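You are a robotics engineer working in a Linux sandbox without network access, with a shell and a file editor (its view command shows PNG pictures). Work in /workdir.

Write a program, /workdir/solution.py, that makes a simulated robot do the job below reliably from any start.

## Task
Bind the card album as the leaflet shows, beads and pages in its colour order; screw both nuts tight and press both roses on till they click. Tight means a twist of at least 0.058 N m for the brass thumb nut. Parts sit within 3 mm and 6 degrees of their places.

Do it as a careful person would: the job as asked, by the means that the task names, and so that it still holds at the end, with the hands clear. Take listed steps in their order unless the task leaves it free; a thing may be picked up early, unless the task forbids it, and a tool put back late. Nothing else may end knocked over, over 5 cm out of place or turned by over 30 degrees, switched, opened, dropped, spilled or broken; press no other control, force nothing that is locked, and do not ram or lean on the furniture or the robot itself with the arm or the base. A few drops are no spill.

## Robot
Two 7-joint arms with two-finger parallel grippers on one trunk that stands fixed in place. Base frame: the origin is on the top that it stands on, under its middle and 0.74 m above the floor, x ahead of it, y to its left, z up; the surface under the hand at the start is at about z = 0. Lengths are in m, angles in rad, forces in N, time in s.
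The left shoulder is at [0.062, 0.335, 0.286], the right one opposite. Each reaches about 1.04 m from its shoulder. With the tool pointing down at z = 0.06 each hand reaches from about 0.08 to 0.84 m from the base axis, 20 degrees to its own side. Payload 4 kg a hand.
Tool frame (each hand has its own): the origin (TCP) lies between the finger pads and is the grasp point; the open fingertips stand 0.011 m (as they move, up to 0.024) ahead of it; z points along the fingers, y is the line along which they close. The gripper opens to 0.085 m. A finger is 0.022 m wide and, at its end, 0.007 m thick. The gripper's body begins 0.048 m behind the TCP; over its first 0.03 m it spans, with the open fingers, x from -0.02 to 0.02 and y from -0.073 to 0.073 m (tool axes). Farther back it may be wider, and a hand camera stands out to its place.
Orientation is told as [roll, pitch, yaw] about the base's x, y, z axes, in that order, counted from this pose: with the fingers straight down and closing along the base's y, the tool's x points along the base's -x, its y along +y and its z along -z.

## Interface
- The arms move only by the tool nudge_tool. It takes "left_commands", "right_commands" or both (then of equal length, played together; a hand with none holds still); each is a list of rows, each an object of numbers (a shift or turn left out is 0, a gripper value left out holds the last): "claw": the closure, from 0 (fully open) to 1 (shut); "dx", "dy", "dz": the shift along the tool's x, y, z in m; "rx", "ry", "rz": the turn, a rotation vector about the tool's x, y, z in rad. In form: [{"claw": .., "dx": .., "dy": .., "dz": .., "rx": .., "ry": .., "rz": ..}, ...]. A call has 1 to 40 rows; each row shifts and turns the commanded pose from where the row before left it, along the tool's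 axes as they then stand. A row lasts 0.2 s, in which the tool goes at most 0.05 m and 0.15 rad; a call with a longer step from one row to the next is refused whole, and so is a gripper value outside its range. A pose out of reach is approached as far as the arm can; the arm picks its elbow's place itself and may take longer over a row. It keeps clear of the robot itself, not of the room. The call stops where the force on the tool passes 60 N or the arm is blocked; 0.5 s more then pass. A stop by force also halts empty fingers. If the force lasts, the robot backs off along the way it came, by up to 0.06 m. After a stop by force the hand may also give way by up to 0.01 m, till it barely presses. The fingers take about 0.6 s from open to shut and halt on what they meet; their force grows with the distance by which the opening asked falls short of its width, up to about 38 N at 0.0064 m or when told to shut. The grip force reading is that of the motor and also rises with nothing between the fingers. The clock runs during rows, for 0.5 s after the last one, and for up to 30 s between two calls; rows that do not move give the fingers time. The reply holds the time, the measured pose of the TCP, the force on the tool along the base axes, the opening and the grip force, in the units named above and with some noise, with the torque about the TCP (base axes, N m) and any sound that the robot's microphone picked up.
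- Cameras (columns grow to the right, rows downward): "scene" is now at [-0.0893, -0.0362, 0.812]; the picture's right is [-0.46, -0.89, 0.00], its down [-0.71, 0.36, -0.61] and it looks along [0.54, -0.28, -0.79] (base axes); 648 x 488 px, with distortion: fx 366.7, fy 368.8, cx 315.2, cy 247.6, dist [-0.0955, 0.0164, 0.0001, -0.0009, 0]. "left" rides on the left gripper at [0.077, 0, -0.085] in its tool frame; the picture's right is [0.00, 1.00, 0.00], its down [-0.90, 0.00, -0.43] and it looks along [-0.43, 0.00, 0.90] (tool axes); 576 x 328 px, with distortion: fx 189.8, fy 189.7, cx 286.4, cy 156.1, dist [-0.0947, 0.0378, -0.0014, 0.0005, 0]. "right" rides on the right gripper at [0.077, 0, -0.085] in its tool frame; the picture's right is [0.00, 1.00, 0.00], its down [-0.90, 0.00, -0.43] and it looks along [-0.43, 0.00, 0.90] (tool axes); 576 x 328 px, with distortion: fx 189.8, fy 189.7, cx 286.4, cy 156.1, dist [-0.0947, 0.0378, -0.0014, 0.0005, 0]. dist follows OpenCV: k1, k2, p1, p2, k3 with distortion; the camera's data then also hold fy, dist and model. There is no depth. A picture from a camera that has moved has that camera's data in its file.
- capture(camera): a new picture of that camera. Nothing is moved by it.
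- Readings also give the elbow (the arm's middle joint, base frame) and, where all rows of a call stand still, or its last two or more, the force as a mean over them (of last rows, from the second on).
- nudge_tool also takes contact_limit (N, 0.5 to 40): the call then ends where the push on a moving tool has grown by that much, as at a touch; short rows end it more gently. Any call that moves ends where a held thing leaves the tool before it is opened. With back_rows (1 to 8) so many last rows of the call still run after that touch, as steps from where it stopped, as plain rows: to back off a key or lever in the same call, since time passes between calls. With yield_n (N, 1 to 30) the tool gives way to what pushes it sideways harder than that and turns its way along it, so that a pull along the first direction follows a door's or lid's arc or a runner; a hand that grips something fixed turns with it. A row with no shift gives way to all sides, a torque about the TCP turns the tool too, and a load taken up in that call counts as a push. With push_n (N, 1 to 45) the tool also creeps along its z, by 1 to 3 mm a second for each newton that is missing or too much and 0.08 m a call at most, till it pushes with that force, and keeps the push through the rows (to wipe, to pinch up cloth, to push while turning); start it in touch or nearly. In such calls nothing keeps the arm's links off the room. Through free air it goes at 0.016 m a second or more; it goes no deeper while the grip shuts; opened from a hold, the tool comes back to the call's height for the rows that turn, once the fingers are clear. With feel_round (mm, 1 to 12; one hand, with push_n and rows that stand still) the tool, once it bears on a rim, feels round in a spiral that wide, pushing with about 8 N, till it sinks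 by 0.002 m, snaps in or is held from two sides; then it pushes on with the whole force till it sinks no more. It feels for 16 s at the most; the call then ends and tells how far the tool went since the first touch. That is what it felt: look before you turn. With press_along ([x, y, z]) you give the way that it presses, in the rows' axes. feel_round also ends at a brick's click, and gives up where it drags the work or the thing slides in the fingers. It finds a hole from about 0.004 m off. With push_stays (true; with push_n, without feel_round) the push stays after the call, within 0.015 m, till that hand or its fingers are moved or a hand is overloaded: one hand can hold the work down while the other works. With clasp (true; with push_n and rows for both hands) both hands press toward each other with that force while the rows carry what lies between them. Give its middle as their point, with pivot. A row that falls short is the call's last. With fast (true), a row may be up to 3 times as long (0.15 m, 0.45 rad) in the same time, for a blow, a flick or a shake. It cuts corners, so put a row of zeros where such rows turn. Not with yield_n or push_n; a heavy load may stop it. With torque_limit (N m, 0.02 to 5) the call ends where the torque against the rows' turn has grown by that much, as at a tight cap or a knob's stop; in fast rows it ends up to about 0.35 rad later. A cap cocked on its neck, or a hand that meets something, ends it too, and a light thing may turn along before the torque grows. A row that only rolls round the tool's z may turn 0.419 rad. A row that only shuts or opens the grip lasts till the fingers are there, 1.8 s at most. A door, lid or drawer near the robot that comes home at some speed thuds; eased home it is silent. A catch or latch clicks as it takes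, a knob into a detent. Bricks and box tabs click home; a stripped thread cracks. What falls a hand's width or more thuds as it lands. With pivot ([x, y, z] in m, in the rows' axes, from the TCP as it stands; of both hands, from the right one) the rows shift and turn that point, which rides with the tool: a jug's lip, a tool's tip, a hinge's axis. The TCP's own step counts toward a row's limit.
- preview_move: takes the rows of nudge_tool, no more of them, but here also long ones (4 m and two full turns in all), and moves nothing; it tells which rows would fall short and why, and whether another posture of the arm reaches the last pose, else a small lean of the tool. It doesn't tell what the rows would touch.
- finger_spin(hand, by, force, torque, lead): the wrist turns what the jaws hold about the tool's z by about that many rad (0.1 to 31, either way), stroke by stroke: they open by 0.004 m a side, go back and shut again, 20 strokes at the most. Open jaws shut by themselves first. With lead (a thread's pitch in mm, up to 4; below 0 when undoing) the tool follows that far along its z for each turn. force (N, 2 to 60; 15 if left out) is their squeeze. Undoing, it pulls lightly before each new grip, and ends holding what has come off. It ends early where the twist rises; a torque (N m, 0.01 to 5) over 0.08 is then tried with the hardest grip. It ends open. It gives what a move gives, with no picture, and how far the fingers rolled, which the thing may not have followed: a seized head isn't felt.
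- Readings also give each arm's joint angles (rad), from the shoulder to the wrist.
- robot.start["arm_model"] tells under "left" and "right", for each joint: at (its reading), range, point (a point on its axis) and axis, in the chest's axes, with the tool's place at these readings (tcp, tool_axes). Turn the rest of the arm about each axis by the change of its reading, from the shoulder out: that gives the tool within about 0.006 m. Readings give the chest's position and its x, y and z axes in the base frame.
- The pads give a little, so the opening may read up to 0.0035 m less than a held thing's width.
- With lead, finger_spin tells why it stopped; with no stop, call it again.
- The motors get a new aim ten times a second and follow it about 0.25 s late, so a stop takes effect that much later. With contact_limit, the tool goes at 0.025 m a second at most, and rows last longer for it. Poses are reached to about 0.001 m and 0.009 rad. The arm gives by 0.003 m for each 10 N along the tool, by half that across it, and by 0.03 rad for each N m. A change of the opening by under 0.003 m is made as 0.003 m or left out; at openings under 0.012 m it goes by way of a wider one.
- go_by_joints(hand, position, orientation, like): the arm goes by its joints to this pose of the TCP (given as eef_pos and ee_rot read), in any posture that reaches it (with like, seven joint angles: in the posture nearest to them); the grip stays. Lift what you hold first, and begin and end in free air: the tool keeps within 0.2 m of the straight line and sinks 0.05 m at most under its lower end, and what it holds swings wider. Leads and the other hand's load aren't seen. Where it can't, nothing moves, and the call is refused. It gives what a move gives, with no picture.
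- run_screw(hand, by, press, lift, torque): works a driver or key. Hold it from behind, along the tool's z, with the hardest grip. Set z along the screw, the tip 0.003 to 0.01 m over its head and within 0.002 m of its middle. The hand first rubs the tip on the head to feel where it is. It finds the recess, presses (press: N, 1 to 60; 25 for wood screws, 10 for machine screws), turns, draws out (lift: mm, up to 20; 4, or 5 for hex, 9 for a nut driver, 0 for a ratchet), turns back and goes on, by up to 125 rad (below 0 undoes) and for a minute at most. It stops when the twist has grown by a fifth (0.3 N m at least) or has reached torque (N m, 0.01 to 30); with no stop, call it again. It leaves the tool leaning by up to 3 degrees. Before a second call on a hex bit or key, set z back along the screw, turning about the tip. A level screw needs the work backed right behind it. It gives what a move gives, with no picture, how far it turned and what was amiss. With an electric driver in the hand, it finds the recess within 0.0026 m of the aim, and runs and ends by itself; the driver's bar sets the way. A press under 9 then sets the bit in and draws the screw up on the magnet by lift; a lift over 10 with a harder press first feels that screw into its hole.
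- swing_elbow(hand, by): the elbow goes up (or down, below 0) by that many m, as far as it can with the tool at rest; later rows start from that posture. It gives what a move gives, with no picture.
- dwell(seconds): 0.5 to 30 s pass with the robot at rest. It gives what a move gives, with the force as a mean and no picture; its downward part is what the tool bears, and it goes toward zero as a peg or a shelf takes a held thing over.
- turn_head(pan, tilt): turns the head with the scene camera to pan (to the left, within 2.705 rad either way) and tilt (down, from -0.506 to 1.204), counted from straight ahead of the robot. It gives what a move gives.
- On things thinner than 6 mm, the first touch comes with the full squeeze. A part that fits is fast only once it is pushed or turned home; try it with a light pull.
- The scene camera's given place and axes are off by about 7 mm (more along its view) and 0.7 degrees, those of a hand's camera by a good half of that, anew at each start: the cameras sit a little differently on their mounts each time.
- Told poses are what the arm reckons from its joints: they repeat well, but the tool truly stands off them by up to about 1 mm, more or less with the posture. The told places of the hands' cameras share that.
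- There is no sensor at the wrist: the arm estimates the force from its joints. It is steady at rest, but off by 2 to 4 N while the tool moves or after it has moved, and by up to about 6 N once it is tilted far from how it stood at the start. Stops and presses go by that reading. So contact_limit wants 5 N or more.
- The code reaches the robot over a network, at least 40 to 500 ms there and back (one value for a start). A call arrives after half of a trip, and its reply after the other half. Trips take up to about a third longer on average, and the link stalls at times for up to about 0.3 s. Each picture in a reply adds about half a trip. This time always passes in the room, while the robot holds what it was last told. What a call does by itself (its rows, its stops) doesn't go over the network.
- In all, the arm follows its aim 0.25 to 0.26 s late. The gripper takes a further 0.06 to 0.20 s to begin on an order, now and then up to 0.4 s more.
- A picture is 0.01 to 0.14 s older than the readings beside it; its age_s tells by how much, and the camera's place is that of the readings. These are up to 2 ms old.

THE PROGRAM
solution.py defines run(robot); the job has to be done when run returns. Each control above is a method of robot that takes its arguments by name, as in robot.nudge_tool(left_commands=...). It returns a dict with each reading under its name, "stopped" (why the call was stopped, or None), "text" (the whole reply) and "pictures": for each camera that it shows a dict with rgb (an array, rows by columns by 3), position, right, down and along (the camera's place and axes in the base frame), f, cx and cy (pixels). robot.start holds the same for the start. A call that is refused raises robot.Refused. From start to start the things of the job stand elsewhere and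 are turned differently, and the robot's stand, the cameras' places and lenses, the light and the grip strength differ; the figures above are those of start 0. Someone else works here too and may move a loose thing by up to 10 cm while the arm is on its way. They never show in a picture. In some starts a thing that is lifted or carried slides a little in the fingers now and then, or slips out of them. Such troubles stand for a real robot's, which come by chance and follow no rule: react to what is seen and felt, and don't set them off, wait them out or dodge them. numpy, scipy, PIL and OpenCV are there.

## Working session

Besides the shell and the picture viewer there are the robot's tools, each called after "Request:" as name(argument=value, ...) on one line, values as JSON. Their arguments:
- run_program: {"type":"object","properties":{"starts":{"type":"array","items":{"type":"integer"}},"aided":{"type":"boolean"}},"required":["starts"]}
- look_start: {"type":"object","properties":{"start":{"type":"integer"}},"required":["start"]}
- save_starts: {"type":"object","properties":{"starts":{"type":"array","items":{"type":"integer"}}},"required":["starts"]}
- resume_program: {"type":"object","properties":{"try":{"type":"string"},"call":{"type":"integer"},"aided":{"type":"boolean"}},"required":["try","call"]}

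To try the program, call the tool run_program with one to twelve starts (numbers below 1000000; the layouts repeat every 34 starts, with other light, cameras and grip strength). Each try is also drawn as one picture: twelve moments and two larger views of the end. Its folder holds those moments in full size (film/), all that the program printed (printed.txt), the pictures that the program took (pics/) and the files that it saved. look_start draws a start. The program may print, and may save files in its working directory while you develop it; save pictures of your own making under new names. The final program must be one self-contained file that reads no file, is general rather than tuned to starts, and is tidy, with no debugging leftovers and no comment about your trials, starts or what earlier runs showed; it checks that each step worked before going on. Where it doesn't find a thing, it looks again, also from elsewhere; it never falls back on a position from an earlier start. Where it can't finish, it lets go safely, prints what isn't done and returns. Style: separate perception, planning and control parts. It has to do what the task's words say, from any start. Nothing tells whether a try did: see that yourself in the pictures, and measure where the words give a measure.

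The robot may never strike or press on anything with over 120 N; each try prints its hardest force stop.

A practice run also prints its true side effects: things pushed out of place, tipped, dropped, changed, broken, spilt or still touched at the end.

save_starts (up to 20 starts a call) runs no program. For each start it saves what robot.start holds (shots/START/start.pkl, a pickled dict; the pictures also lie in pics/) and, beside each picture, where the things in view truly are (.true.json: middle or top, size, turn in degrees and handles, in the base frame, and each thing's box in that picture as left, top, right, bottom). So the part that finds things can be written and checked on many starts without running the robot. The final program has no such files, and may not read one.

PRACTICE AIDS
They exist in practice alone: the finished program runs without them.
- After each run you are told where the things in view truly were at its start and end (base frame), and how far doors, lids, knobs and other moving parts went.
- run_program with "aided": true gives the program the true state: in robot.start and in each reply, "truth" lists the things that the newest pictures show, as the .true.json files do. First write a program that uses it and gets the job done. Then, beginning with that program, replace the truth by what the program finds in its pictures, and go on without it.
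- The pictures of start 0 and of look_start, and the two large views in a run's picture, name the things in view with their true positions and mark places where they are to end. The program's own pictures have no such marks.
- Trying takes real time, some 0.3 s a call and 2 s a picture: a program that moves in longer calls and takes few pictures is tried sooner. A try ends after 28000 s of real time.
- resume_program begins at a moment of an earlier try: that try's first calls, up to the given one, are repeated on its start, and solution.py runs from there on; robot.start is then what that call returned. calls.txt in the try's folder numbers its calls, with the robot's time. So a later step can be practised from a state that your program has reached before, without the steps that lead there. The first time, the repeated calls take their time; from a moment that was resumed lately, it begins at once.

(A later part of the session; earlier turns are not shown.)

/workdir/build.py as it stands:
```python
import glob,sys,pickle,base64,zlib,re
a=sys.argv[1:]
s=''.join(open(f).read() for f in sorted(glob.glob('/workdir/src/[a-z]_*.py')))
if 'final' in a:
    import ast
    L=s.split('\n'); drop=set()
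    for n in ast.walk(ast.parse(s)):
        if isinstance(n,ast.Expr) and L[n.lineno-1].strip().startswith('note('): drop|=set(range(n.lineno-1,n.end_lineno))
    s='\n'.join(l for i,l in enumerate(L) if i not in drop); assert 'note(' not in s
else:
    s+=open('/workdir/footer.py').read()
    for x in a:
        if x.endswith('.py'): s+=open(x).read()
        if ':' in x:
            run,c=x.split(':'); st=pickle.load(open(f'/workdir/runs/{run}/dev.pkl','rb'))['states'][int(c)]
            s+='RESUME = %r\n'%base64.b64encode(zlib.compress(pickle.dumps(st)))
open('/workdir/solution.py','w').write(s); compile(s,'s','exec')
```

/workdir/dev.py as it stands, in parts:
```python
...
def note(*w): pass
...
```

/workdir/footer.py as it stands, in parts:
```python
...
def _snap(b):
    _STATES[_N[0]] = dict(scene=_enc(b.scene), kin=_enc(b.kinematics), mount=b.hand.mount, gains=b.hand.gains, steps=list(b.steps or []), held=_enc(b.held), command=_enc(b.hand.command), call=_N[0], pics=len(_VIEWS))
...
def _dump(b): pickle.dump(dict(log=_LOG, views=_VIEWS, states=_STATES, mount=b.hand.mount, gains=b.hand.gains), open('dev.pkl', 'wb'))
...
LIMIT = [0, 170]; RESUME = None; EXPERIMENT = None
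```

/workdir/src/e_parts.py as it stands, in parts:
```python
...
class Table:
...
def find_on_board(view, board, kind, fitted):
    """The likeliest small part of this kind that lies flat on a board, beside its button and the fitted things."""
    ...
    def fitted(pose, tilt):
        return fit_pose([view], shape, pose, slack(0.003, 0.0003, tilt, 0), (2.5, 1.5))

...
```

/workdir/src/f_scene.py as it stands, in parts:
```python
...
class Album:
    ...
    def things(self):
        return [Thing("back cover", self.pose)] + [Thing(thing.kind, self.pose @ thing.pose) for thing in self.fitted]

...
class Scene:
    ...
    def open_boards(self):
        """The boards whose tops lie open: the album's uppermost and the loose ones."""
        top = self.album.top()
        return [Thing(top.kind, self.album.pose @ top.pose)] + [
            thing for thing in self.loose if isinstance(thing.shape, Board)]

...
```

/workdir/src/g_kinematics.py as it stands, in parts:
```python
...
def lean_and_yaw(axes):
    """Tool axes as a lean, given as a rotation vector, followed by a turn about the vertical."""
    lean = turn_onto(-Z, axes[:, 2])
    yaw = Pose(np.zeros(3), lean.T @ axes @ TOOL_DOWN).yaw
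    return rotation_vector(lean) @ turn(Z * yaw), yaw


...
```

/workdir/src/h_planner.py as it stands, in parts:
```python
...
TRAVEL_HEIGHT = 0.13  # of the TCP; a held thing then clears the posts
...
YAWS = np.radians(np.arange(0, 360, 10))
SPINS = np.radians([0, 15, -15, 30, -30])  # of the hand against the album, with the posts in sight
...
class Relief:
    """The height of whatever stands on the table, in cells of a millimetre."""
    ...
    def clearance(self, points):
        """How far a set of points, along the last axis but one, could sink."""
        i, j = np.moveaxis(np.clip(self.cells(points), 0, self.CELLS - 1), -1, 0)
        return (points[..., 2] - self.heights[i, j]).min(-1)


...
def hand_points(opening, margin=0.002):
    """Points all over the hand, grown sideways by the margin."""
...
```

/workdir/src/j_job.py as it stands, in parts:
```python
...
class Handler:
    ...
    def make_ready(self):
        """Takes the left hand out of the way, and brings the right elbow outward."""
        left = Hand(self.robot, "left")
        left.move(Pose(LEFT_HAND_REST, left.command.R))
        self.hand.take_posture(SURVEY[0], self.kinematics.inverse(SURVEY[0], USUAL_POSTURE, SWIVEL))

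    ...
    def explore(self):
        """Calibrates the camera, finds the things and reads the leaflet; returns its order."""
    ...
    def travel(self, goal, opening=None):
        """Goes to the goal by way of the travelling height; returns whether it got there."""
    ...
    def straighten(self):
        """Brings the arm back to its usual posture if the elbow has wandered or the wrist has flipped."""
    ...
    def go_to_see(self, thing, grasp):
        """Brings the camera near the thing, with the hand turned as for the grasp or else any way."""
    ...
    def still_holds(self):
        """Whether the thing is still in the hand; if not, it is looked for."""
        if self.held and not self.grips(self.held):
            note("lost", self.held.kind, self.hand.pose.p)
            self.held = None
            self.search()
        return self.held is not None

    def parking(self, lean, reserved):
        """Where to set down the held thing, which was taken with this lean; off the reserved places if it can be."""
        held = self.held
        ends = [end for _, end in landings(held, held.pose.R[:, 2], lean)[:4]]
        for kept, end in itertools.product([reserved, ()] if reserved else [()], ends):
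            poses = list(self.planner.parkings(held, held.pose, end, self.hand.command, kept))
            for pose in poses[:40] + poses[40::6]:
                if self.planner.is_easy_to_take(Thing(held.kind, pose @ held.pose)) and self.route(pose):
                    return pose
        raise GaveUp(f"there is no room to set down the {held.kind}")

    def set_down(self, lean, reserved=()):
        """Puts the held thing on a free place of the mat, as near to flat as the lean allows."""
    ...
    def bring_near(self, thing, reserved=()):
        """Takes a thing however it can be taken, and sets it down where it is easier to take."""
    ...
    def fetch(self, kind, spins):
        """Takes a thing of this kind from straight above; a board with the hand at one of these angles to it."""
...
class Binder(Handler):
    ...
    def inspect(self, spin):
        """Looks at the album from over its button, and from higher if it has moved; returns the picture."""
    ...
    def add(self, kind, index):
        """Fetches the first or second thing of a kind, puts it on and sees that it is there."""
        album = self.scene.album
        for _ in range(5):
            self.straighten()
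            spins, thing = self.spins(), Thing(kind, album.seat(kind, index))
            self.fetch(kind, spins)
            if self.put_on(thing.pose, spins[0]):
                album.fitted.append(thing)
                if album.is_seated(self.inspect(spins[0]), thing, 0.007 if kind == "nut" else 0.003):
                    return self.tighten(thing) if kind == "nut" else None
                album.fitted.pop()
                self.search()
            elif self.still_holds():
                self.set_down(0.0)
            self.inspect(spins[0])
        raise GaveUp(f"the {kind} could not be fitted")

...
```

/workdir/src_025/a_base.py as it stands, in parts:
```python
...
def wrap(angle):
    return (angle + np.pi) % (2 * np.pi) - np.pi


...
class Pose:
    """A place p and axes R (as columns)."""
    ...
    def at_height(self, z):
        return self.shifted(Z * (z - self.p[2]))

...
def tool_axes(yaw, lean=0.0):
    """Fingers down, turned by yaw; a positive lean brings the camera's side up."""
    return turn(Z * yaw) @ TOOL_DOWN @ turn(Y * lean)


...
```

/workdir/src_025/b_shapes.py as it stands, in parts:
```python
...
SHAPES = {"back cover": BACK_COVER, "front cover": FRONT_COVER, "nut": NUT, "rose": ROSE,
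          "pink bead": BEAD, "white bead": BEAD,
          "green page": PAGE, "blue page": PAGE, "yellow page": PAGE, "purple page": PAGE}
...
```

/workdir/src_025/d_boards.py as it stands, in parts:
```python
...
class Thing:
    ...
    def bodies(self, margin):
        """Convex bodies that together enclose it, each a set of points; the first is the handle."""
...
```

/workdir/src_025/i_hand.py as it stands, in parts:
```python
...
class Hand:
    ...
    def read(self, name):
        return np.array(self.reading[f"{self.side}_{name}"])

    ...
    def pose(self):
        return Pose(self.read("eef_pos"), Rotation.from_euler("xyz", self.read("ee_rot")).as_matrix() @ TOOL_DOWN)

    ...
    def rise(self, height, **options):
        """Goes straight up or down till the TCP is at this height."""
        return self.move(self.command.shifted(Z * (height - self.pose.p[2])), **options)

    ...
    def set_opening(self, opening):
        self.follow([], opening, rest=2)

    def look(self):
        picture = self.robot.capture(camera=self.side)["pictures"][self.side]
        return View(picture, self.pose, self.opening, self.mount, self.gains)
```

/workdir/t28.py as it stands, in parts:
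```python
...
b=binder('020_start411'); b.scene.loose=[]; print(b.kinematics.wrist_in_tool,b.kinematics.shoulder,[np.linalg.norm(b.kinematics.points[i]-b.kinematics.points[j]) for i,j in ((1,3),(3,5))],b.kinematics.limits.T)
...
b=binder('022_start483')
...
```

```bash
cd /workdir && python - <<'E'
p='src/j_job.py'; s=open(p).read()
s=s.replace('''            note("lost", self.held.kind, self.hand.pose.p)
            self.held = None
            self.search()
        return self.held is not None
''','''            note("lost", self.held.kind, self.hand.pose.p)
            kind, self.held = self.held.kind, None
            self.recover(kind, self.hand.pose.p)
        return self.held is not None

    def recover(self, kind, place):
        """Looks for a thing that was lost at this place; a small part is taken off a board that it has fallen on."""
        self.search()
        for board in self.scene.open_boards() if isinstance(SHAPES[kind], Round) else []:
            if np.linalg.norm((board.middle - place)[:2]) < 0.2 and self.go_to_see(board, None):
                part = find_on_board(self.hand.look(), board, kind, self.scene.album.things())
                note("on board", board.kind, part.middle, part.score)
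                if part.score > 0.62:
                    self.scene.loose.append(part)
                    self.bring_near(part)
                    self.scene.loose = [thing for thing in self.scene.loose if thing is not part]
''')
s=s.replace('''                album.fitted.pop()
                self.search()
''','''                album.fitted.pop()
                self.recover(kind, album.pose.p)
''')
open(p,'w').write(s)
E
cat > exp16.py <<'E'
LIMIT[1]=2500
def _drop(b,kind,onto,off,z):
    b.straighten(); b.fetch(kind,SPINS)
    bd=next(t for t in b.scene.open_boards() if t.kind==onto); p=bd.pose(np.array(off))
    y0=lean_and_yaw(b.hand.pose.R)[1]
    for yaw in sorted(YAWS[::3],key=lambda y:abs(wrap(y-y0))):
        g=Pose(p,tool_axes(yaw)).at_height(z); 
        if Relief(b.scene,[x for t in b.scene.album.things() for x in t.bodies(.003)]).clearance(g(hand_points(.04)))>.003 and b.travel(g): break
    b.hand.set_opening(.04); b.held=None; b.hand.rise(TRAVEL_HEIGHT); note('DROPPED',kind,onto,p,z)
    search=b.search; b.search=lambda:None
    try: b.recover(kind,p)
    finally: del b.search
    note('DONE'); _dump(b)
def EXPERIMENT(b):
    b.make_ready(); b.explore(); b.straighten(); b.inspect(0.0); _snap(b)
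    for job in (('pink bead','back cover',[.0,-.02,0],.13),('white bead','back cover',[.01,-.02,0],.08),('nut','front cover',[0,.01,0],.08),('rose','front cover',[-.01,0,0],.13),('white bead','yellow page',[.0,-.01,0],.13),('pink bead','yellow page',[.01,-.02,0],.07),('nut','back cover',[.0,-.02,0],.13)):
        try: _drop(b,*job)
        except Exception: note(traceback.format_exc())
        _snap(b); _dump(b)
E
python build.py exp16.py
```

```text
(no output)
```

Request:
run_program(starts=[17,23], aided=true)

```text
start 17: the program ran to its end; ended at 378 s after 192 calls; force stops 0; side effects: none; picture: runs/027_start17/film.png
truly, at the start (base frame, m): album back cover middle [0.56, -0.15, 0.044], turned 0.0 degrees; spacer bead middle [0.617, -0.058, 0.011], turned -179.0 degrees; spacer bead middle [0.711, -0.244, 0.011], turned -48.0 degrees; album page middle [0.898, -0.077, 0.012], turned 16.0 degrees; spacer bead middle [0.658, -0.254, 0.011], turned 44.0 degrees; spacer bead middle [0.368, -0.292, 0.011], turned 113.0 degrees; album page middle [0.232, -0.279, 0.012], turned -126.0 degrees; spacer bead middle [0.382, -0.066, 0.011], turned 27.0 degrees; spacer bead middle [0.737, -0.187, 0.011], turned -47.0 degrees; album page middle [0.285, -0.115, 0.012], turned 1.0 degrees; spacer bead middle [0.44, -0.16, 0.011], turned 0.0 degrees; spacer bead middle [0.677, -0.338, 0.011], turned -153.0 degrees; album page middle [0.826, -0.299, 0.012], turned 169.0 degrees; spacer bead middle [0.363, -0.365, 0.011], turned 60.0 degrees; spacer bead middle [0.648, -0.194, 0.011], turned 108.0 degrees; album front cover middle [0.56, -0.31, 0.013], turned 1.0 degrees
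truly, at the end (base frame, m): album back cover middle [0.56, -0.15, 0.044], turned 0.0 degrees; spacer bead middle [0.617, -0.058, 0.011], turned -179.0 degrees; album page middle [0.898, -0.077, 0.012], turned 16.0 degrees; spacer bead middle [0.658, -0.254, 0.011], turned 44.0 degrees; spacer bead middle [0.368, -0.292, 0.011], turned 113.0 degrees; album page middle [0.232, -0.279, 0.012], turned -126.0 degrees; spacer bead middle [0.382, -0.066, 0.011], turned 27.0 degrees; spacer bead middle [0.737, -0.187, 0.011], turned -47.0 degrees; album page middle [0.285, -0.115, 0.012], turned 1.0 degrees; spacer bead middle [0.378, -0.125, 0.011], turned 24.0 degrees; spacer bead middle [0.677, -0.338, 0.011], turned -153.0 degrees; album page middle [0.826, -0.299, 0.012], turned 169.0 degrees; spacer bead middle [0.363, -0.365, 0.011], turned 60.0 degrees; spacer bead middle [0.331, -0.21, 0.011], turned 147.0 degrees; album front cover middle [0.56, -0.31, 0.013], turned 1.0 degrees; brass thumb nut middle [0.463, -0.174, 0.013], turned -5.0 degrees

start 23: the program ran to its end; ended at 328 s after 170 calls; force stops 0; side effects: none; picture: runs/027_start23/film.png
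truly, at the start (base frame, m): album back cover middle [0.56, -0.15, 0.044], turned 0.0 degrees; spacer bead middle [0.406, -0.087, 0.011], turned 94.0 degrees; spacer bead middle [0.686, -0.2, 0.011], turned 137.0 degrees; album page middle [0.848, -0.094, 0.012], turned 133.0 degrees; spacer bead middle [0.745, -0.306, 0.011], turned -131.0 degrees; spacer bead middle [0.389, -0.195, 0.011], turned 0.0 degrees; album page middle [0.275, -0.293, 0.012], turned -92.0 degrees; spacer bead middle [0.59, -0.056, 0.011], turned 156.0 degrees; spacer bead middle [0.717, -0.239, 0.011], turned -88.0 degrees; album page middle [0.285, -0.115, 0.012], turned 1.0 degrees; spacer bead middle [0.461, -0.294, 0.011], turned -68.0 degrees; spacer bead middle [0.7, -0.308, 0.011], turned -118.0 degrees; album page middle [0.863, -0.296, 0.012], turned -3.0 degrees; spacer bead middle [0.423, -0.25, 0.011], turned 176.0 degrees; spacer bead middle [0.462, -0.221, 0.011], turned -159.0 degrees; album front cover middle [0.56, -0.31, 0.013], turned 1.0 degrees
truly, at the end (base frame, m): album back cover middle [0.56, -0.15, 0.044], turned 0.0 degrees; spacer bead middle [0.406, -0.087, 0.011], turned 94.0 degrees; spacer bead middle [0.686, -0.2, 0.011], turned 137.0 degrees; album page middle [0.848, -0.094, 0.012], turned 133.0 degrees; spacer bead middle [0.745, -0.306, 0.011], turned -131.0 degrees; spacer bead middle [0.571, -0.17, 0.016], turned 1.0 degrees; album page middle [0.275, -0.293, 0.012], turned -92.0 degrees; spacer bead middle [0.365, -0.197, 0.011], turned 149.0 degrees; spacer bead middle [0.717, -0.239, 0.011], turned -88.0 degrees; album page middle [0.285, -0.115, 0.012], turned 1.0 degrees; spacer bead middle [0.404, -0.3, 0.011], turned -72.0 degrees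; spacer bead middle [0.377, -0.125, 0.011], turned -81.0 degrees; album page middle [0.863, -0.296, 0.012], turned -3.0 degrees; spacer bead middle [0.423, -0.25, 0.011], turned 176.0 degrees; spacer bead middle [0.462, -0.221, 0.011], turned -159.0 degrees; album front cover middle [0.56, -0.31, 0.013], turned 1.0 degrees
```

```bash
cd /workdir; for s in 17 23; do echo == $s; grep -v -E "flank|straighten" runs/027_start$s/notes.txt | cut -c1-150; done
```

```text
== 17
c18 p7 t35 leaflet 0.435 ['pink bead', 'green page', 'white bead', 'blue page', 'pink bead', 'yellow page', 'white bead', 'purple page', 'pink bead']
c22 p8 t47 album True [ 0.0904 -0.0049  0.    ] 0.114 0.765
c24 p9 t49 examined pink bead [ 0.6477 -0.1932  0.006 ] 0.000 0.919
c26 p10 t51 hover [ 0.4738 -0.0123  0.0014] 0.857 1.000
c28 p10 t55 gripped 0.016 [ 0.24 -0.   25.89] [ 0.24 -0.47 25.89]
c32 p10 t60 DROPPED pink bead back cover [ 0.5598 -0.1695  0.006 ] 0.130
c34 p11 t67 on board back cover [ 0.5593 -0.1695  0.0155] 0.775
c34 p11 t67 bring near pink bead 0.000 0.000
c36 p12 t76 hover [ 0.7225  0.3359 -0.0194] 0.745 1.000
c38 p12 t79 gripped 0.017 [ 0.34 -0.   25.53] [ 0.34 -0.3  25.53]
c41 p12 t85   stop: nudge_tool stopped in row 4 (right hand): the force on the tool changed by as muc [0.6548, -0.1739, 0.0319] [-0.5, -0.8, 0.7]
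c45 p13 t96 on board front cover [ 0.5791 -0.2732  0.0143] 0.507
c45 p13 t96 DONE
c47 p14 t104 examined white bead [ 0.4401 -0.1596  0.006 ] 0.000 0.947
c49 p15 t107 hover [0.1602 0.0138 0.0006] 0.934 1.000
c51 p15 t111 gripped 0.017 [ 0.14  0.   25.92] [ 0.14  0.45 25.92]
c55 p15 t117 DROPPED white bead back cover [ 0.5698 -0.1695  0.006 ] 0.080
c57 p16 t124 on board back cover [ 0.5689 -0.1687  0.015 ] 0.800
c57 p16 t124 bring near white bead 10.000 0.000
c59 p17 t133 hover [1.1  0.38 0.01] 0.624 1.000
c61 p17 t137 gripped 0.017 [-0.43 -0.   26.36] [-0.43  0.02 26.36]
c68 p18 t148 on board front cover [ 0.5782 -0.2698  0.0143] 0.519
c68 p18 t148 DONE
c70 p19 t152 examined nut [ 0.4313 -0.0745  0.006 ] 0.000 0.912
c72 p20 t154 hover [0.3215 0.6417 0.0191] 0.840 1.000
c74 p20 t158 gripped 0.025 [-0.55  0.   25.51] [-0.55 -0.05 25.51]
c78 p20 t165 DROPPED nut front cover [ 0.5598 -0.2997  0.0059] 0.080
c80 p21 t170 on board back cover [ 0.5215 -0.1031  0.0169] 0.448
c82 p22 t174 on board front cover [ 0.5604 -0.2983  0.0157] 0.929
c82 p22 t174 bring near nut 0.000 0.000
c84 p23 t178 hover [ 0.21 -1.23  0.04] 0.842 1.000
c86 p23 t182 gripped 0.024 [-0.32  0.   25.27] [-0.32  0.34 25.27]
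c87 p23 t183   stop: nudge_tool stopped in row 4 (right hand): the held thing left the tool; the comma [0.5605, -0.2992, 0.1312] [-0.3, -0.5, -0.4]
c87 p23 t183 lost nut [ 0.5605 -0.2992  0.1312]
c89 p24 t185 on board back cover [ 0.519  -0.1063  0.0168] 0.453
c91 p25 t192 on board front cover [ 0.5547 -0.2968  0.0157] 0.950
c91 p25 t192 bring near nut 0.000 0.000
c93 p26 t200 hover [1.04 0.82 0.02] 0.830 1.000
c95 p26 t204 gripped 0.024 [-0.38  0.   25.45] [-0.38  0.39 25.45]
c98 p26 t209   stop: nudge_tool stopped in row 4 (right hand): the force on the tool changed by as muc [0.4622, -0.3179, 0.0318] [-0.4, -1.2, -0.2]
c100 p26 t212 DONE
c102 p27 t214 examined rose [ 0.7213 -0.3102  0.006 ] 0.000 0.957
c104 p28 t216 hover [ 0.0497 -0.1436 -0.0082] 0.833 1.000
c106 p28 t220 gripped 0.027 [ 0.25  0.   25.28] [ 0.25 -0.06 25.28]
c110 p28 t226 DROPPED rose front cover [ 0.55   -0.3099  0.0059] 0.130
c112 p29 t234 on board back cover [ 0.5174 -0.106   0.0184] 0.480
c114 p30 t239 on board front cover [ 0.5506 -0.3094  0.0175] 0.950
c114 p30 t239 bring near rose 0.000 0.000
c116 p31 t246 hover [-0.302  -0.0833  0.001 ] 0.876 1.000
c118 p31 t249 gripped 0.026 [ 0.44  0.   25.92] [ 0.44 -0.26 25.92]
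c123 p31 t257 DONE
c125 p32 t259 examined white bead [ 0.6525 -0.1263  0.006 ] 0.000 0.940
c127 p33 t262 hover [ 0.1732  0.168  -0.006 ] 0.927 1.000
c129 p33 t266 gripped 0.017 [ 0.08 -0.   26.2 ] [ 0.08 -0.8  26.2 ]
c133 p33 t273 DROPPED white bead yellow page [ 0.2843 -0.1252  0.0059] 0.130
c135 p34 t276 on board blue page [ 0.2118 -0.2813  0.0134] 0.495
c137 p35 t284 on board yellow page [ 0.2836 -0.1266  0.0128] 0.872
c137 p35 t284 bring near white bead 0.000 0.000
c139 p36 t291 hover [ 0.993  -0.0155 -0.0039] 0.793 1.000
c141 p36 t295 gripped 0.016 [-0.32 -0.   26.25] [-0.32 -0.22 26.25]
c144 p36 t300   stop: nudge_tool stopped in row 4 (right hand): the force on the tool changed by as muc [0.3786, -0.1251, 0.0323] [-1.1, -1.1, 0.6]
c146 p36 t303 DONE
c148 p37 t306 examined pink bead [ 0.6536 -0.1733  0.006 ] 0.000 0.907
c150 p38 t309 hover [ 0.6532 -0.1933  0.0079] 0.850 1.000
c152 p38 t312 gripped 0.017 [ 0.04 -0.   26.5 ] [ 0.04 -0.28 26.5 ]
c156 p38 t320 DROPPED pink bead yellow page [ 0.2944 -0.135   0.0059] 0.070
c158 p39 t322 on board blue page [ 0.2102 -0.279   0.0135] 0.487
c160 p40 t324 on board yellow page [ 0.2939 -0.1339  0.0132] 0.804
c160 p40 t324 bring near pink bead 10.000 0.000
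c162 p41 t328 hover [ 0.0273  0.0643 -0.0349] 0.684 1.000
c164 p41 t332 gripped 0.017 [ 0.79  0.   25.93] [ 0.79  0.07 25.93]
c167 p41 t337   stop: nudge_tool stopped in row 4 (right hand): the force on the tool changed by as muc [0.3312, -0.2093, 0.0319] [-0.4, -1.5, 3.5]
c169 p41 t340 DONE
c171 p42 t343 examined nut [ 0.6936 -0.074   0.006 ] 0.000 0.905
c173 p43 t346 hover [ 0.1053  0.6771 -0.0327] 0.829 1.000
c175 p43 t349 gripped 0.024 [ 0.38  0.   24.66] [ 0.38  1.12 24.66]
c179 p43 t356 DROPPED nut back cover [ 0.5598 -0.1695  0.006 ] 0.130
c181 p44 t358 on board back cover [ 0.5604 -0.1691  0.0173] 0.825
c181 p44 t358 bring near nut 0.000 0.000
c183 p45 t360 hover [ 0.924  -0.2564 -0.0183] 0.682 1.000
c185 p45 t364 gripped 0.025 [ 0.11  0.   24.94] [ 0.11 -0.17 24.94]
c188 p45 t369   stop: nudge_tool stopped in row 4 (right hand): the force on the tool changed by as muc [0.4628, -0.1738, 0.0313] [-2.2, -1.2, 3.0]
c192 p46 t378 on board front cover [ 0.6045 -0.2676  0.0156] 0.576
c192 p46 t378 DONE
c192 p46 t378 end; cpu 22.218
== 23
c18 p7 t46 leaflet 0.426 ['pink bead', 'green page', 'white bead', 'blue page', 'pink bead', 'yellow page', 'white bead', 'purple page', 'pink bead']
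c22 p8 t58 album True [0.5414 0.3786 0.    ] 0.014 0.755
c24 p9 t59 examined pink bead [ 0.5899 -0.0564  0.006 ] 0.000 0.896
c26 p10 t62 hover [ 0.1398  0.0954 -0.0027] 0.847 1.000
c28 p10 t65 gripped 0.016 [-0.17  0.   25.9 ] [-0.17 -0.08 25.9 ]
c32 p10 t71 DROPPED pink bead back cover [ 0.5604 -0.17    0.006 ] 0.130
c34 p11 t73 on board back cover [ 0.5606 -0.1698  0.0155] 0.741
c34 p11 t73 bring near pink bead 0.000 0.000
c36 p12 t76 hover [ 0.8101 -0.1068 -0.0256] 0.710 1.000
c38 p12 t80 gripped 0.016 [-0.71 -0.   25.76] [-0.71  0.38 25.76]
c45 p13 t91 on board front cover [ 0.5785 -0.2708  0.0142] 0.501
c45 p13 t91 DONE
c47 p14 t95 examined white bead [ 0.4606 -0.294   0.006 ] 0.000 0.928
c49 p15 t97 hover [0.3355 0.4157 0.    ] 0.065 1.000
c52 p16 t100 examined white bead [ 0.389  -0.1948  0.006 ] 0.000 0.926
c54 p17 t103 hover [0.3155 0.1293 0.018 ] 0.902 1.000
c56 p17 t107 gripped 0.017 [-0.26 -0.   25.46] [-0.26 -0.35 25.46]
c60 p17 t113 DROPPED white bead back cover [ 0.5704 -0.17    0.006 ] 0.080
c62 p18 t119 on board back cover [ 0.5708 -0.1708  0.0152] 0.605
c64 p19 t122 on board front cover [ 0.5801 -0.2744  0.0143] 0.471
c64 p19 t122 DONE
c66 p20 t129 examined nut [ 0.6573 -0.1422  0.006 ] 0.000 0.872
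c68 p21 t131 hover [ 0.3975  0.8526 -0.0224] 0.811 1.000
c70 p21 t135 gripped 0.025 [ 0.46  0.   26.06] [ 0.46  0.2  26.06]
c74 p21 t141 DROPPED nut front cover [ 0.5594 -0.3006  0.0058] 0.080
c76 p22 t143 on board back cover [ 0.5179 -0.1066  0.0169] 0.460
c78 p23 t150 on board front cover [ 0.5574 -0.2987  0.0153] 0.933
c78 p23 t150 bring near nut 0.000 0.000
c80 p24 t158 hover [ 1.33 -1.    0.04] 0.797 1.000
c82 p24 t162 gripped 0.025 [-0.38 -0.   26.45] [-0.38 -0.15 26.45]
c87 p24 t169 DONE
c89 p25 t171 examined rose [ 0.4554 -0.345   0.006 ] 0.000 0.913
c91 p26 t174 hover [ 0.1379 -0.0675  0.0201] 0.747 1.000
c93 p26 t178 gripped 0.027 [-0.28  0.   25.67] [-0.28 -0.86 25.67]
c97 p26 t183 DROPPED rose front cover [ 0.5496 -0.3107  0.0058] 0.130
c99 p27 t188 on board back cover [ 0.5148 -0.1032  0.0185] 0.433
c101 p28 t192 on board front cover [ 0.5509 -0.3104  0.0177] 0.956
c101 p28 t192 bring near rose 10.000 0.000
c103 p29 t197 hover [-0.9232 -0.4418  0.0214] 0.749 1.000
c105 p29 t200 gripped 0.026 [ 0.62  0.   24.64] [ 0.62 -0.33 24.64]
c110 p29 t209 DONE
c112 p30 t211 examined white bead [ 0.6996 -0.3086  0.006 ] 0.000 0.912
c114 p31 t214 hover [ 0.1243 -0.0129  0.0093] 0.838 1.000
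c116 p31 t218 gripped 0.016 [ 0.42  0.   25.37] [ 0.42  0.24 25.37]
c120 p31 t225 DROPPED white bead yellow page [ 0.285  -0.1246  0.006 ] 0.130
c122 p32 t230 on board blue page [ 0.2759 -0.2865  0.0131] 0.499
c124 p33 t239 on board yellow page [ 0.2844 -0.1247  0.0129] 0.871
c124 p33 t239 bring near white bead 0.000 0.000
c126 p34 t247 hover [1.05 0.3  0.01] 0.752 1.000
c128 p34 t250 gripped 0.017 [-0.62  0.   26.64] [-0.62 -0.06 26.64]
c133 p34 t258 DONE
c135 p35 t260 examined pink bead [ 0.4616 -0.1734  0.006 ] 0.000 0.873
c137 p36 t263 hover [ 0.2799  0.1487 -0.0048] 0.847 1.000
c139 p36 t267 gripped 0.016 [-0.67  0.   25.61] [-0.67 -0.12 25.61]
c143 p36 t273 DROPPED pink bead yellow page [ 0.2952 -0.1345  0.006 ] 0.070
c145 p37 t277 on board blue page [ 0.2589 -0.3058  0.0132] 0.479
c147 p38 t285 on board yellow page [ 0.2954 -0.1346  0.0133] 0.718
c147 p38 t285 bring near pink bead 10.000 0.000
c149 p39 t292 hover [ 0.7632  0.6224 -0.0253] 0.619 1.000
c151 p39 t296 gripped 0.016 [-0.2  -0.   26.53] [-0.2  -0.24 26.53]
c154 p39 t301   stop: nudge_tool stopped in row 4 (right hand): the force on the tool changed by as muc [0.3663, -0.1975, 0.0331] [1.4, -1.3, 2.8]
c156 p39 t304 DONE
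c158 p40 t307 examined nut [ 0.6655 -0.284   0.006 ] 0.000 0.849
c160 p41 t309 hover [ 0.0431  0.892  -0.0265] 0.803 1.000
c162 p41 t313 gripped 0.025 [ 0.29 -0.   25.55] [ 0.29  0.56 25.55]
c166 p41 t319 DROPPED nut back cover [ 0.5604 -0.17    0.006 ] 0.130
c168 p42 t320 on board back cover [ 0.575  -0.1708  0.0173] 0.518
c170 p43 t328 on board front cover [ 0.5542 -0.2715  0.0157] 0.559
c170 p43 t328 DONE
c170 p43 t328 end; cpu 21.532
```

```bash
cd /workdir; ls; wc -l src/*.py; cat build.py
```

```text
a.txt
b.txt
ba.py
boards.pkl
build.py
cal.pkl
data.pkl
dev.py
e1.py
ed.py
exp1.py
exp10.py
exp11.py
exp12.py
exp13.py
exp14.py
exp15.py
exp16.py
exp2.py
exp3.py
exp4.py
exp5.py
exp6.py
exp7.py
exp8.py
exp9.py
feat.pkl
fitik.py
footer.py
geo.py
geomeas.py
kin.py
last.sh
layouts.pkl
lib0.py
lib1.py
lint.py
mk20.py
mkdata.py
mkparts.py
mock.py
o.png
o1.png
parts.pkl
pics
replay.py
runs
shots
solution.py
src
src_020
src_022
src_025
start0
stats.py
t1.py
t10.py
t11.py
t12.py
t13.py
t14.py
t15.py
t16.py
t17.py
t18.py
t19.py
t2.py
t20.py
t21.py
t22.py
t23.py
t24.py
t25.py
t26.py
t27.py
t28.py
t29.py
t3.py
t30.py
t31.py
t32.py
t33.py
t34.py
t35.py
t4.py
t5.py
t6.py
t9.py
v
   114 src/a_base.py
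   159 src/b_shapes.py
   155 src/c_view.py
   207 src/d_boards.py
   233 src/e_parts.py
   167 src/f_scene.py
    85 src/g_kinematics.py
   235 src/h_planner.py
   128 src/i_hand.py
   548 src/j_job.py
  2031 total
import glob,sys,pickle,base64,zlib,re
a=sys.argv[1:]
s=''.join(open(f).read() for f in sorted(glob.glob('/workdir/src/[a-z]_*.py')))
if 'final' in a:
    import ast
    L=s.split('\n'); drop=set()
    for n in ast.walk(ast.parse(s)):
        if isinstance(n,ast.Expr) and L[n.lineno-1].strip().startswith('note('): drop|=set(range(n.lineno-1,n.end_lineno))
    s='\n'.join(l for i,l in enumerate(L) if i not in drop); assert 'note(' not in s
else:
    s+=open('/workdir/footer.py').read()
    for x in a:
        if x.endswith('.py'): s+=open(x).read()
        if ':' in x:
            run,c=x.split(':'); st=pickle.load(open(f'/workdir/runs/{run}/dev.pkl','rb'))['states'][int(c)]
            s+='RESUME = %r\n'%base64.b64encode(zlib.compress(pickle.dumps(st)))
open('/workdir/solution.py','w').write(s); compile(s,'s','exec')
```

```bash
cd /workdir; cat src/a_base.py src/b_shapes.py src/c_view.py
```

```text
"""Binds the card album with the right arm, in the order that its leaflet shows."""

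import contextlib
import copy
import functools
import itertools
from dataclasses import dataclass, field

import cv2
import numpy as np
from scipy.ndimage import binary_fill_holes
from scipy.spatial.transform import Rotation

# ======================================================================================
# Geometry
# ======================================================================================

X, Y, Z = np.eye(3)
TOOL_DOWN = np.diag([-1.0, 1.0, -1.0])


def unit(v):
    return v / np.linalg.norm(v, axis=-1, keepdims=True)


def wrap(angle):
    return (angle + np.pi) % (2 * np.pi) - np.pi


def turn(rotation_vector):
    return cv2.Rodrigues(np.asarray(rotation_vector, float))[0]


def rotation_vector(matrix):
    return Rotation.from_matrix(matrix).as_rotvec()


def turn_onto(a, b):
    """The least rotation that takes the unit vector a to b."""
    axis = np.cross(a, b)
    return turn(axis * np.arctan2(np.linalg.norm(axis), a @ b) / (np.linalg.norm(axis) + 1e-12))


@dataclass(frozen=True)
class Pose:
    """A place p and axes R (as columns)."""

    p: np.ndarray
    R: np.ndarray = field(default_factory=lambda: np.eye(3))

    @staticmethod
    def level(x, y, z, yaw=0.0):
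        return Pose(np.array([x, y, z], float), turn(Z * yaw))

    def __call__(self, points):
        return np.asarray(points) @ self.R.T + self.p

    def __matmul__(self, other):
        return Pose(self(other.p), self.R @ other.R)

    def inverse(self):
        return Pose(-self.R.T @ self.p, self.R.T)

    def shifted(self, shift):
        return Pose(self.p + shift, self.R)

    def at_height(self, z):
        return self.shifted(Z * (z - self.p[2]))

    def adjusted(self, step):
        """Shifted by step[:3] and turned about its own place by step[3:]."""
        return Pose(self.p + step[:3], turn(step[3:]) @ self.R)

    @property
    def yaw(self):
        return np.arctan2(self.R[1, 0], self.R[0, 0])

    @property
    def tilt(self):
        """The angle between its z and the vertical, whichever end is up."""
        return np.arccos(min(1.0, abs(self.R[2, 2])))


def tool_axes(yaw, lean=0.0):
    """Fingers down, turned by yaw; a positive lean brings the camera's side up."""
    return turn(Z * yaw) @ TOOL_DOWN @ turn(Y * lean)


def along_ray(eye, point, height):
    """Where the ray from the eye through a point is at this height."""
    return eye + (point - eye) * (height - eye[2]) / (point[2] - eye[2])


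def ring(radius, centre=(0, 0, 0), count=24):
    angles = np.arange(count) * 2 * np.pi / count
    return np.c_[radius * np.cos(angles), radius * np.sin(angles), np.zeros(count)] + centre


def prism(centre, radius, height, count=12):
    return np.vstack([ring(radius, centre, count), ring(radius, centre + height * Z, count)])


def corners_of(x0, x1, y0, y1, z=0.0):
    return np.array([[x0, y0, z], [x1, y0, z], [x1, y1, z], [x0, y1, z]])


def lattice(*axes):
    return np.stack(np.meshgrid(*axes, indexing="ij"), -1).reshape(-1, len(axes))


def outside_rectangle(local, half):
    """The signed distance of points from a rectangle about the origin."""
    excess = np.abs(local[..., :2]) - half
    return np.linalg.norm(np.maximum(excess, 0), axis=-1) + np.minimum(excess.max(-1), 0)


# ======================================================================================
# The things of the job and the gripper (metres; a thing's origin is its underside's middle)
# ======================================================================================

MAT_TOP = 0.006
BOARD_HALF = np.array([0.0625, 0.06])  # the spine lies at -x
POSTS = np.array([[-0.05, -0.036, 0.0], [-0.05, 0.036, 0.0]])
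POST_TOP, POST_RADIUS, POST_TIP_RADIUS, THREAD_LENGTH = 0.077, 0.0025, 0.0016, 0.008
HOLE_RADIUS = 0.0035
BUTTON = np.array([0.0364, 0.012, 0.0])
BUTTON_RADIUS, BUTTON_HEIGHT = 0.011, 0.010
STUDS = np.array([[-0.0044, -0.0354, 0.0], [0.0365, -0.0354, 0.0]])
STUD_RADIUS, STUD_HEIGHT = 0.0023, 0.0067


def circle_edges(radius, centre, count=24):
    """The points of a level circle, and their tangents."""
    return ring(radius, centre, count), np.cross(Z, ring(1.0, count=count))


def rectangle_edges(x0, x1, y0, y1, z, spacing=0.006):
    corners = corners_of(x0, x1, y0, y1, z)
    sides = [np.linspace(start, end, int(np.linalg.norm(end - start) / spacing) + 2)[1:-1]
             for start, end in zip(corners, np.roll(corners, -1, 0))]
    return joined([(side, np.tile(unit(side[-1] - side[0]), (len(side), 1))) for side in sides])


def facing(edges, eye):
    """How squarely the wall under each edge point faces the eye, as a cosine."""
    points, tangents = edges
    return (unit(eye - points) * np.cross(tangents, Z)).sum(1)


def only(edges, chosen):
    return edges[0][chosen], edges[1][chosen]


def flank_edges(radius, centre, heights, eye):
    """The two straight silhouette lines of an upright cylinder."""
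    toward = (eye - centre)[:2]
    distance = np.linalg.norm(toward)
    if distance < 1.5 * radius:
        return np.zeros((0, 3)), np.zeros((0, 3))
    angles = np.arctan2(toward[1], toward[0]) + np.array([-1, 1]) * np.arccos(radius / distance)
    angle, height = lattice(angles, heights).T
    points = np.c_[radius * np.cos(angle), radius * np.sin(angle), height] + centre
    return points, np.tile(Z, (len(points), 1))


def joined(edges):
    return tuple(np.vstack(part) for part in zip(*edges))


@dataclass(frozen=True)
class Board:
    """A page or cover, with a light inlay and a button to hold it by."""

    height: float
    inlay: tuple
    punched: bool = True

    def edges(self, eye):
        (x, y), top = BOARD_HALF, self.height
        rim = rectangle_edges(-x, x, -y, y, top)
        button = circle_edges(BUTTON_RADIUS, BUTTON + top * Z)
        button[0][facing(button, eye) < 0, 2] += BUTTON_HEIGHT
        holes = [circle_edges(HOLE_RADIUS, centre + top * Z, 12) for centre in POSTS if self.punched]
        return joined([only(rim, facing(rim, eye) < 0.2), rectangle_edges(*self.inlay, top), button, *holes])


@dataclass(frozen=True)
class Round:
    """A bead, nut or rose; its flank runs from its foot to its shoulder."""

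    radius: float
    shoulder: float
    height: float
    bore: float = 0.0  # the radius of a hole right through it
    socket: float = 0.0  # the radius of a hole in its underside alone
    foot: float = 0.0

    def edges(self, eye):
        edges = [flank_edges(self.radius, np.zeros(3), np.linspace(self.foot, self.shoulder, 6)[1:-1], eye)]
        for level, face_seen in ((self.shoulder, eye[2] > self.shoulder), (self.foot, eye[2] < self.foot)):
            rim = circle_edges(self.radius, level * Z, 32)
            edges.append(only(rim, face_seen | (facing(rim, eye) > 0.15)))
            if face_seen and self.bore:
                edges.append(circle_edges(self.bore, level * Z, 16))
        return joined(edges)

    def hull(self):
        """Points whose convex hull it is; it tapers beyond its flank."""
        ends = [ring(0.55 * self.radius, level * Z) for level in (0.0, self.height)]
        return np.vstack([prism(self.foot * Z, self.radius, self.shoulder - self.foot), *ends])


@dataclass(frozen=True)
class Posts:
    """The back cover's posts with their tapered tips; so much of them is bare."""

    bare: float

    def edges(self, eye):
        edges = []
        for place in POSTS:
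            shoulder = circle_edges(POST_RADIUS, place + (POST_TOP - 0.002) * Z, 12)
            edges += [circle_edges(POST_TIP_RADIUS, place + POST_TOP * Z, 16),
                      only(shoulder, np.abs(facing(shoulder, eye)) < 0.25),
                      flank_edges(POST_RADIUS, place, POST_TOP - np.linspace(0.003, self.bare, 8), eye)]
        return joined(edges)


@dataclass(frozen=True)
class Stud:
    """The ball head of the stud that stands at this place."""

    foot: np.ndarray

    def edges(self, eye):
        centre = self.foot + (STUD_HEIGHT - STUD_RADIUS) * Z
        outline = Pose(centre, turn_onto(Z, unit(eye - centre)))
        points, tangents = circle_edges(STUD_RADIUS, np.zeros(3))
        return outline(points), tangents @ outline.R.T


PAGE = Board(0.0025, (-0.0271, 0.0554, -0.0533, 0.0533))
BACK_COVER = Board(0.0045, (-0.0292, 0.0576, -0.0545, 0.0545), punched=False)
FRONT_COVER = Board(0.0035, (-0.0292, 0.0576, 0.0288, 0.0554))
BEAD = Round(0.0085, 0.010, 0.010, bore=0.003)
NUT = Round(0.0125, 0.012, 0.013, socket=0.0025, foot=0.0038)
ROSE = Round(0.0135, 0.0085, 0.016, socket=0.0022)
KNOB = Round(BUTTON_RADIUS, BUTTON_HEIGHT, BUTTON_HEIGHT)
SHAPES = {"back cover": BACK_COVER, "front cover": FRONT_COVER, "nut": NUT, "rose": ROSE,
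          "pink bead": BEAD, "white bead": BEAD,
          "green page": PAGE, "blue page": PAGE, "yellow page": PAGE, "purple page": PAGE}


def fingertip(opening):
    """How far the fingertips stand ahead of the TCP."""
    return np.sqrt(0.057**2 - (opening / 2 - 0.006) ** 2) - 0.033


def finger_boxes(opening):
    """The fingers, their links and the palm as boxes in the tool frame: a low and a high corner each."""
    tip, side = fingertip(opening), opening / 2
    finger = [[[-0.011, side, tip - 0.038], [0.011, side + 0.007, tip]],
              [[-0.008, side, tip - 0.05], [0.008, side + 0.013, tip - 0.009]],
              [[-0.016, side, tip - 0.07], [0.016, side + 0.033, tip - 0.043]],
              [[-0.02, 0.007, -0.1], [0.02, side / 4 + 0.062, tip - 0.068]]]
    mirrored = np.sort(np.array(finger) * [1, -1, 1], axis=1)
    return np.concatenate([finger, mirrored, [[[-0.03, -0.04, -0.1], [0.03, 0.04, -0.056]]]])


CAMERA_IN_TOOL = np.array([0.077, 0.0, -0.085])
WRIST_BOXES = np.array([[[-0.04, -0.045, -0.16], [0.04, 0.045, -0.075]],
                        [[-0.048, -0.048, -0.36], [0.048, 0.048, -0.16]],
                        [[0.03, -0.065, -0.13], [0.1, 0.065, -0.075]]])


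# ======================================================================================
# Perception: pictures and edge fits
# ======================================================================================

EDGE_CONTRAST = 10.0  # grey levels a pixel from which an edge counts in full
SHADES = {"mat": (-0.34, -0.22), "wood": (0.18, -0.30), "paper": (0.05, -0.17), "cover": (0.55, 0.09),
          "green page": (-0.20, -0.28), "blue page": (-0.19, 0.19), "yellow page": (0.17, -0.76),
          "purple page": (0.31, 0.33)}


def chroma(rgb):
    """Red and blue against green, which shadows hardly change."""
    logs = np.log(rgb + 6)
    return logs[..., ::2] - logs[..., 1:2]


def colour_gains(views):
    """The factors that take the colour cast out of pictures that show much of the green mat."""
    shades = np.vstack([chroma(view.rgb[(view.clear > 0) & (view.rgb[..., 1] > 35)][::7]) for view in views])
    red, blue = SHADES["mat"] - np.median(shades[(shades[:, 0] < -0.05) & (shades[:, 1] < 0.15)], 0)
    return np.exp([red, 0.0, blue]).astype(np.float32)


class View:
    """A picture of the hand camera, with the hand as it stood."""

    def __init__(self, picture, tool, opening, mount, gains):
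        self.rgb = picture["rgb"].astype(np.float32) * gains
        self.focal = np.array([picture["f"], picture.get("fy", picture["f"])])
        self.middle = np.array([picture["cx"], picture["cy"]])
        self.distortion = np.array(picture.get("dist", np.zeros(5)), float)
        axes = np.column_stack([picture[name] for name in ("right", "down", "along")])
        self.told = Pose(np.array(picture["position"]), axes)
        self.remount(mount)
        self.tool = tool
        smooth = cv2.GaussianBlur(self.rgb, (0, 0), 0.6)
        du, dv = (cv2.Sobel(smooth, cv2.CV_32F, *order, scale=0.125) for order in ((1, 0), (0, 1)))
        self.structure = np.dstack([(du * du).sum(2), (du * dv).sum(2), (dv * dv).sum(2)])
        self.clear = np.ones(self.rgb.shape[:2], np.uint8)
        self.clear = self.without([tool(lattice(*np.linspace(low - 0.001, high + 0.001, 4).T))
                                   for low, high in finger_boxes(opening)]).clear

    def remount(self, mount):
        """Corrects the told place of the camera by a shift and turn in its own axes."""
        self.camera = self.told @ Pose(mount[:3], turn(mount[3:]))

    def without(self, bodies):
        """This view less the pixels that show these convex bodies, each a set of points."""
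        view = copy.copy(self)
        view.clear = self.clear.copy()
        for points in bodies:
            pixels = np.clip(self.project(points), -3000, 3000)
            cv2.fillConvexPoly(view.clear, cv2.convexHull(np.round(pixels).astype(np.int32)), 0)
        return view

    def silhouette(self, bodies):
        """The mask of the pixels that show these convex bodies."""
        return self.clear > self.without(bodies).clear

    def project(self, points):
        local = (points - self.camera.p.astype(points.dtype)) @ self.camera.R.astype(points.dtype)
        x, y = np.moveaxis(local[..., :2] / np.maximum(local[..., 2:], 1e-3), -1, 0)
        k1, k2, p1, p2, k3 = self.distortion.tolist()
        r2 = np.minimum(x * x + y * y, 4.0)
        scale = 1 + r2 * (k1 + r2 * (k2 + r2 * k3)) + 2 * np.clip(p1 * y + p2 * x, -0.05, 0.05)
        return np.stack([x * scale + p2 * r2, y * scale + p1 * r2], -1) * self.focal + self.middle

    def sample(self, image, pixels):
        flat = pixels.reshape(-1, pixels.shape[-2], 2).astype(np.float32)
        values = cv2.remap(image, flat, None, cv2.INTER_LINEAR)
        return values.reshape(pixels.shape[:-1] + image.shape[2:])

    def sees(self, points):
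        return self.sample(self.clear, self.project(points)) > 0

    def colours(self, points):
        return self.sample(self.rgb, self.project(points))

    def outline(self, shape, pose):
        """The edges of a shape that are in view: its own points, their pixels and normals."""
        points, tangents = shape.edges(pose.inverse()(self.camera.p))
        pixels = self.project(pose(points))
        along = unit(self.project(pose(points + 1e-4 * tangents)) - pixels + 1e-9)
        seen = self.sample(self.clear, pixels) > 0
        return points[seen], pixels[seen], along[seen] @ [[0, -1], [1, 0]], seen.mean()

    def edge_support(self, pixels, normals):
        """From 0 to 1, how plainly the picture has an edge across each normal."""
        uu, uv, vv = np.moveaxis(self.sample(self.structure, pixels), -1, 0)
        a, b = np.moveaxis(normals, -1, 0)
        across = np.maximum(uu * a * a + 2 * uv * a * b + vv * b * b, 0)
        strength = np.sqrt(across)
        return strength / np.hypot(strength, EDGE_CONTRAST) * (across / (uu + vv + 1e-3)) ** 2

    def nearest_edges(self, pixels, normals, reach):
        """The offset of the best edge along each normal, and a weight for it."""
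        steps = np.arange(-reach - 1, reach + 1.01, 0.5)
        profile = self.sample(self.rgb, pixels[:, None] + steps[:, None] * normals[:, None])
        slope = np.linalg.norm(profile[:, 2:] - profile[:, :-2], axis=2)
        before, here, after = slope[:, :-2], slope[:, 1:-1], slope[:, 2:]
        steps = steps[2:-2]
        peaks = here * (here >= before) * (here > after)
        best = (np.sqrt(peaks) * np.exp(-0.5 * (steps / reach) ** 2)).argmax(1)
        before, here, after, peak = (a[np.arange(len(best)), best] for a in (before, here, after, peaks))
        refinement = 0.25 * (before - after) / np.minimum(before - 2 * here + after, -1e-3)
        return steps[best] + np.clip(refinement, -0.25, 0.25), peak / np.hypot(peak, 2 * EDGE_CONTRAST)


class EdgeMatch:
    """The edges of a shape at a pose, each paired with the nearest one in a picture."""

    def __init__(self, view, shape, pose, reach):
        self.view, self.tolerance = view, 0.4 * reach
        self.points, pixels, self.normals, _ = view.outline(shape, pose)
        offsets, self.weights = view.nearest_edges(pixels, self.normals, reach) if len(pixels) else ([], [])
        self.targets = pixels + np.reshape(offsets, (-1, 1)) * self.normals

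    def misfit(self, pose):
        """The distances between the pairs, and weights that fade for stray edges."""
        error = ((self.view.project(pose(self.points)) - self.targets) * self.normals).sum(1) / self.tolerance
        return np.array([error, self.weights / (1 + error**2) ** 2])


def solve(residuals, spread, start):
    """Gauss-Newton steps from start, for unknowns expected within their spread of zero."""
    x, nudges = start.copy(), 1e-3 * np.diag(spread)
    for _ in range(4):
        error, weight = residuals(x)
        slopes = np.array([residuals(x + nudge)[0] - error for nudge in nudges]) * 1e3
        step = np.linalg.solve((slopes * weight) @ slopes.T + np.eye(len(x)),
                               (slopes * weight) @ error + x / spread)
        x -= step * spread
    return x


def slack(shift, rise, tilt, spin):
    return np.array([shift, shift, rise, tilt, tilt, spin]) + 1e-6


def fit_pose(views, shape, guess, spread, reaches=(4, 2, 1.5)):
    """The pose near the guess at which the shape's edges lie on those of the pictures."""
    step = np.zeros(6)
    for reach in reaches:
        matches = [EdgeMatch(view, shape, guess.adjusted(step), reach) for view in views]
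        step = solve(lambda x: np.hstack([match.misfit(guess.adjusted(x)) for match in matches]), spread, step)
    return guess.adjusted(step)


def support(views, shape, pose):
    """From 0 to 1, how well the pictures bear out the shape at this pose."""
    outlines = [(view, *view.outline(shape, pose)[1:3]) for view in views]
    values = [view.edge_support(pixels, normals) for view, pixels, normals in outlines if len(pixels)]
    return np.concatenate(values).mean() if values else 0.0
```

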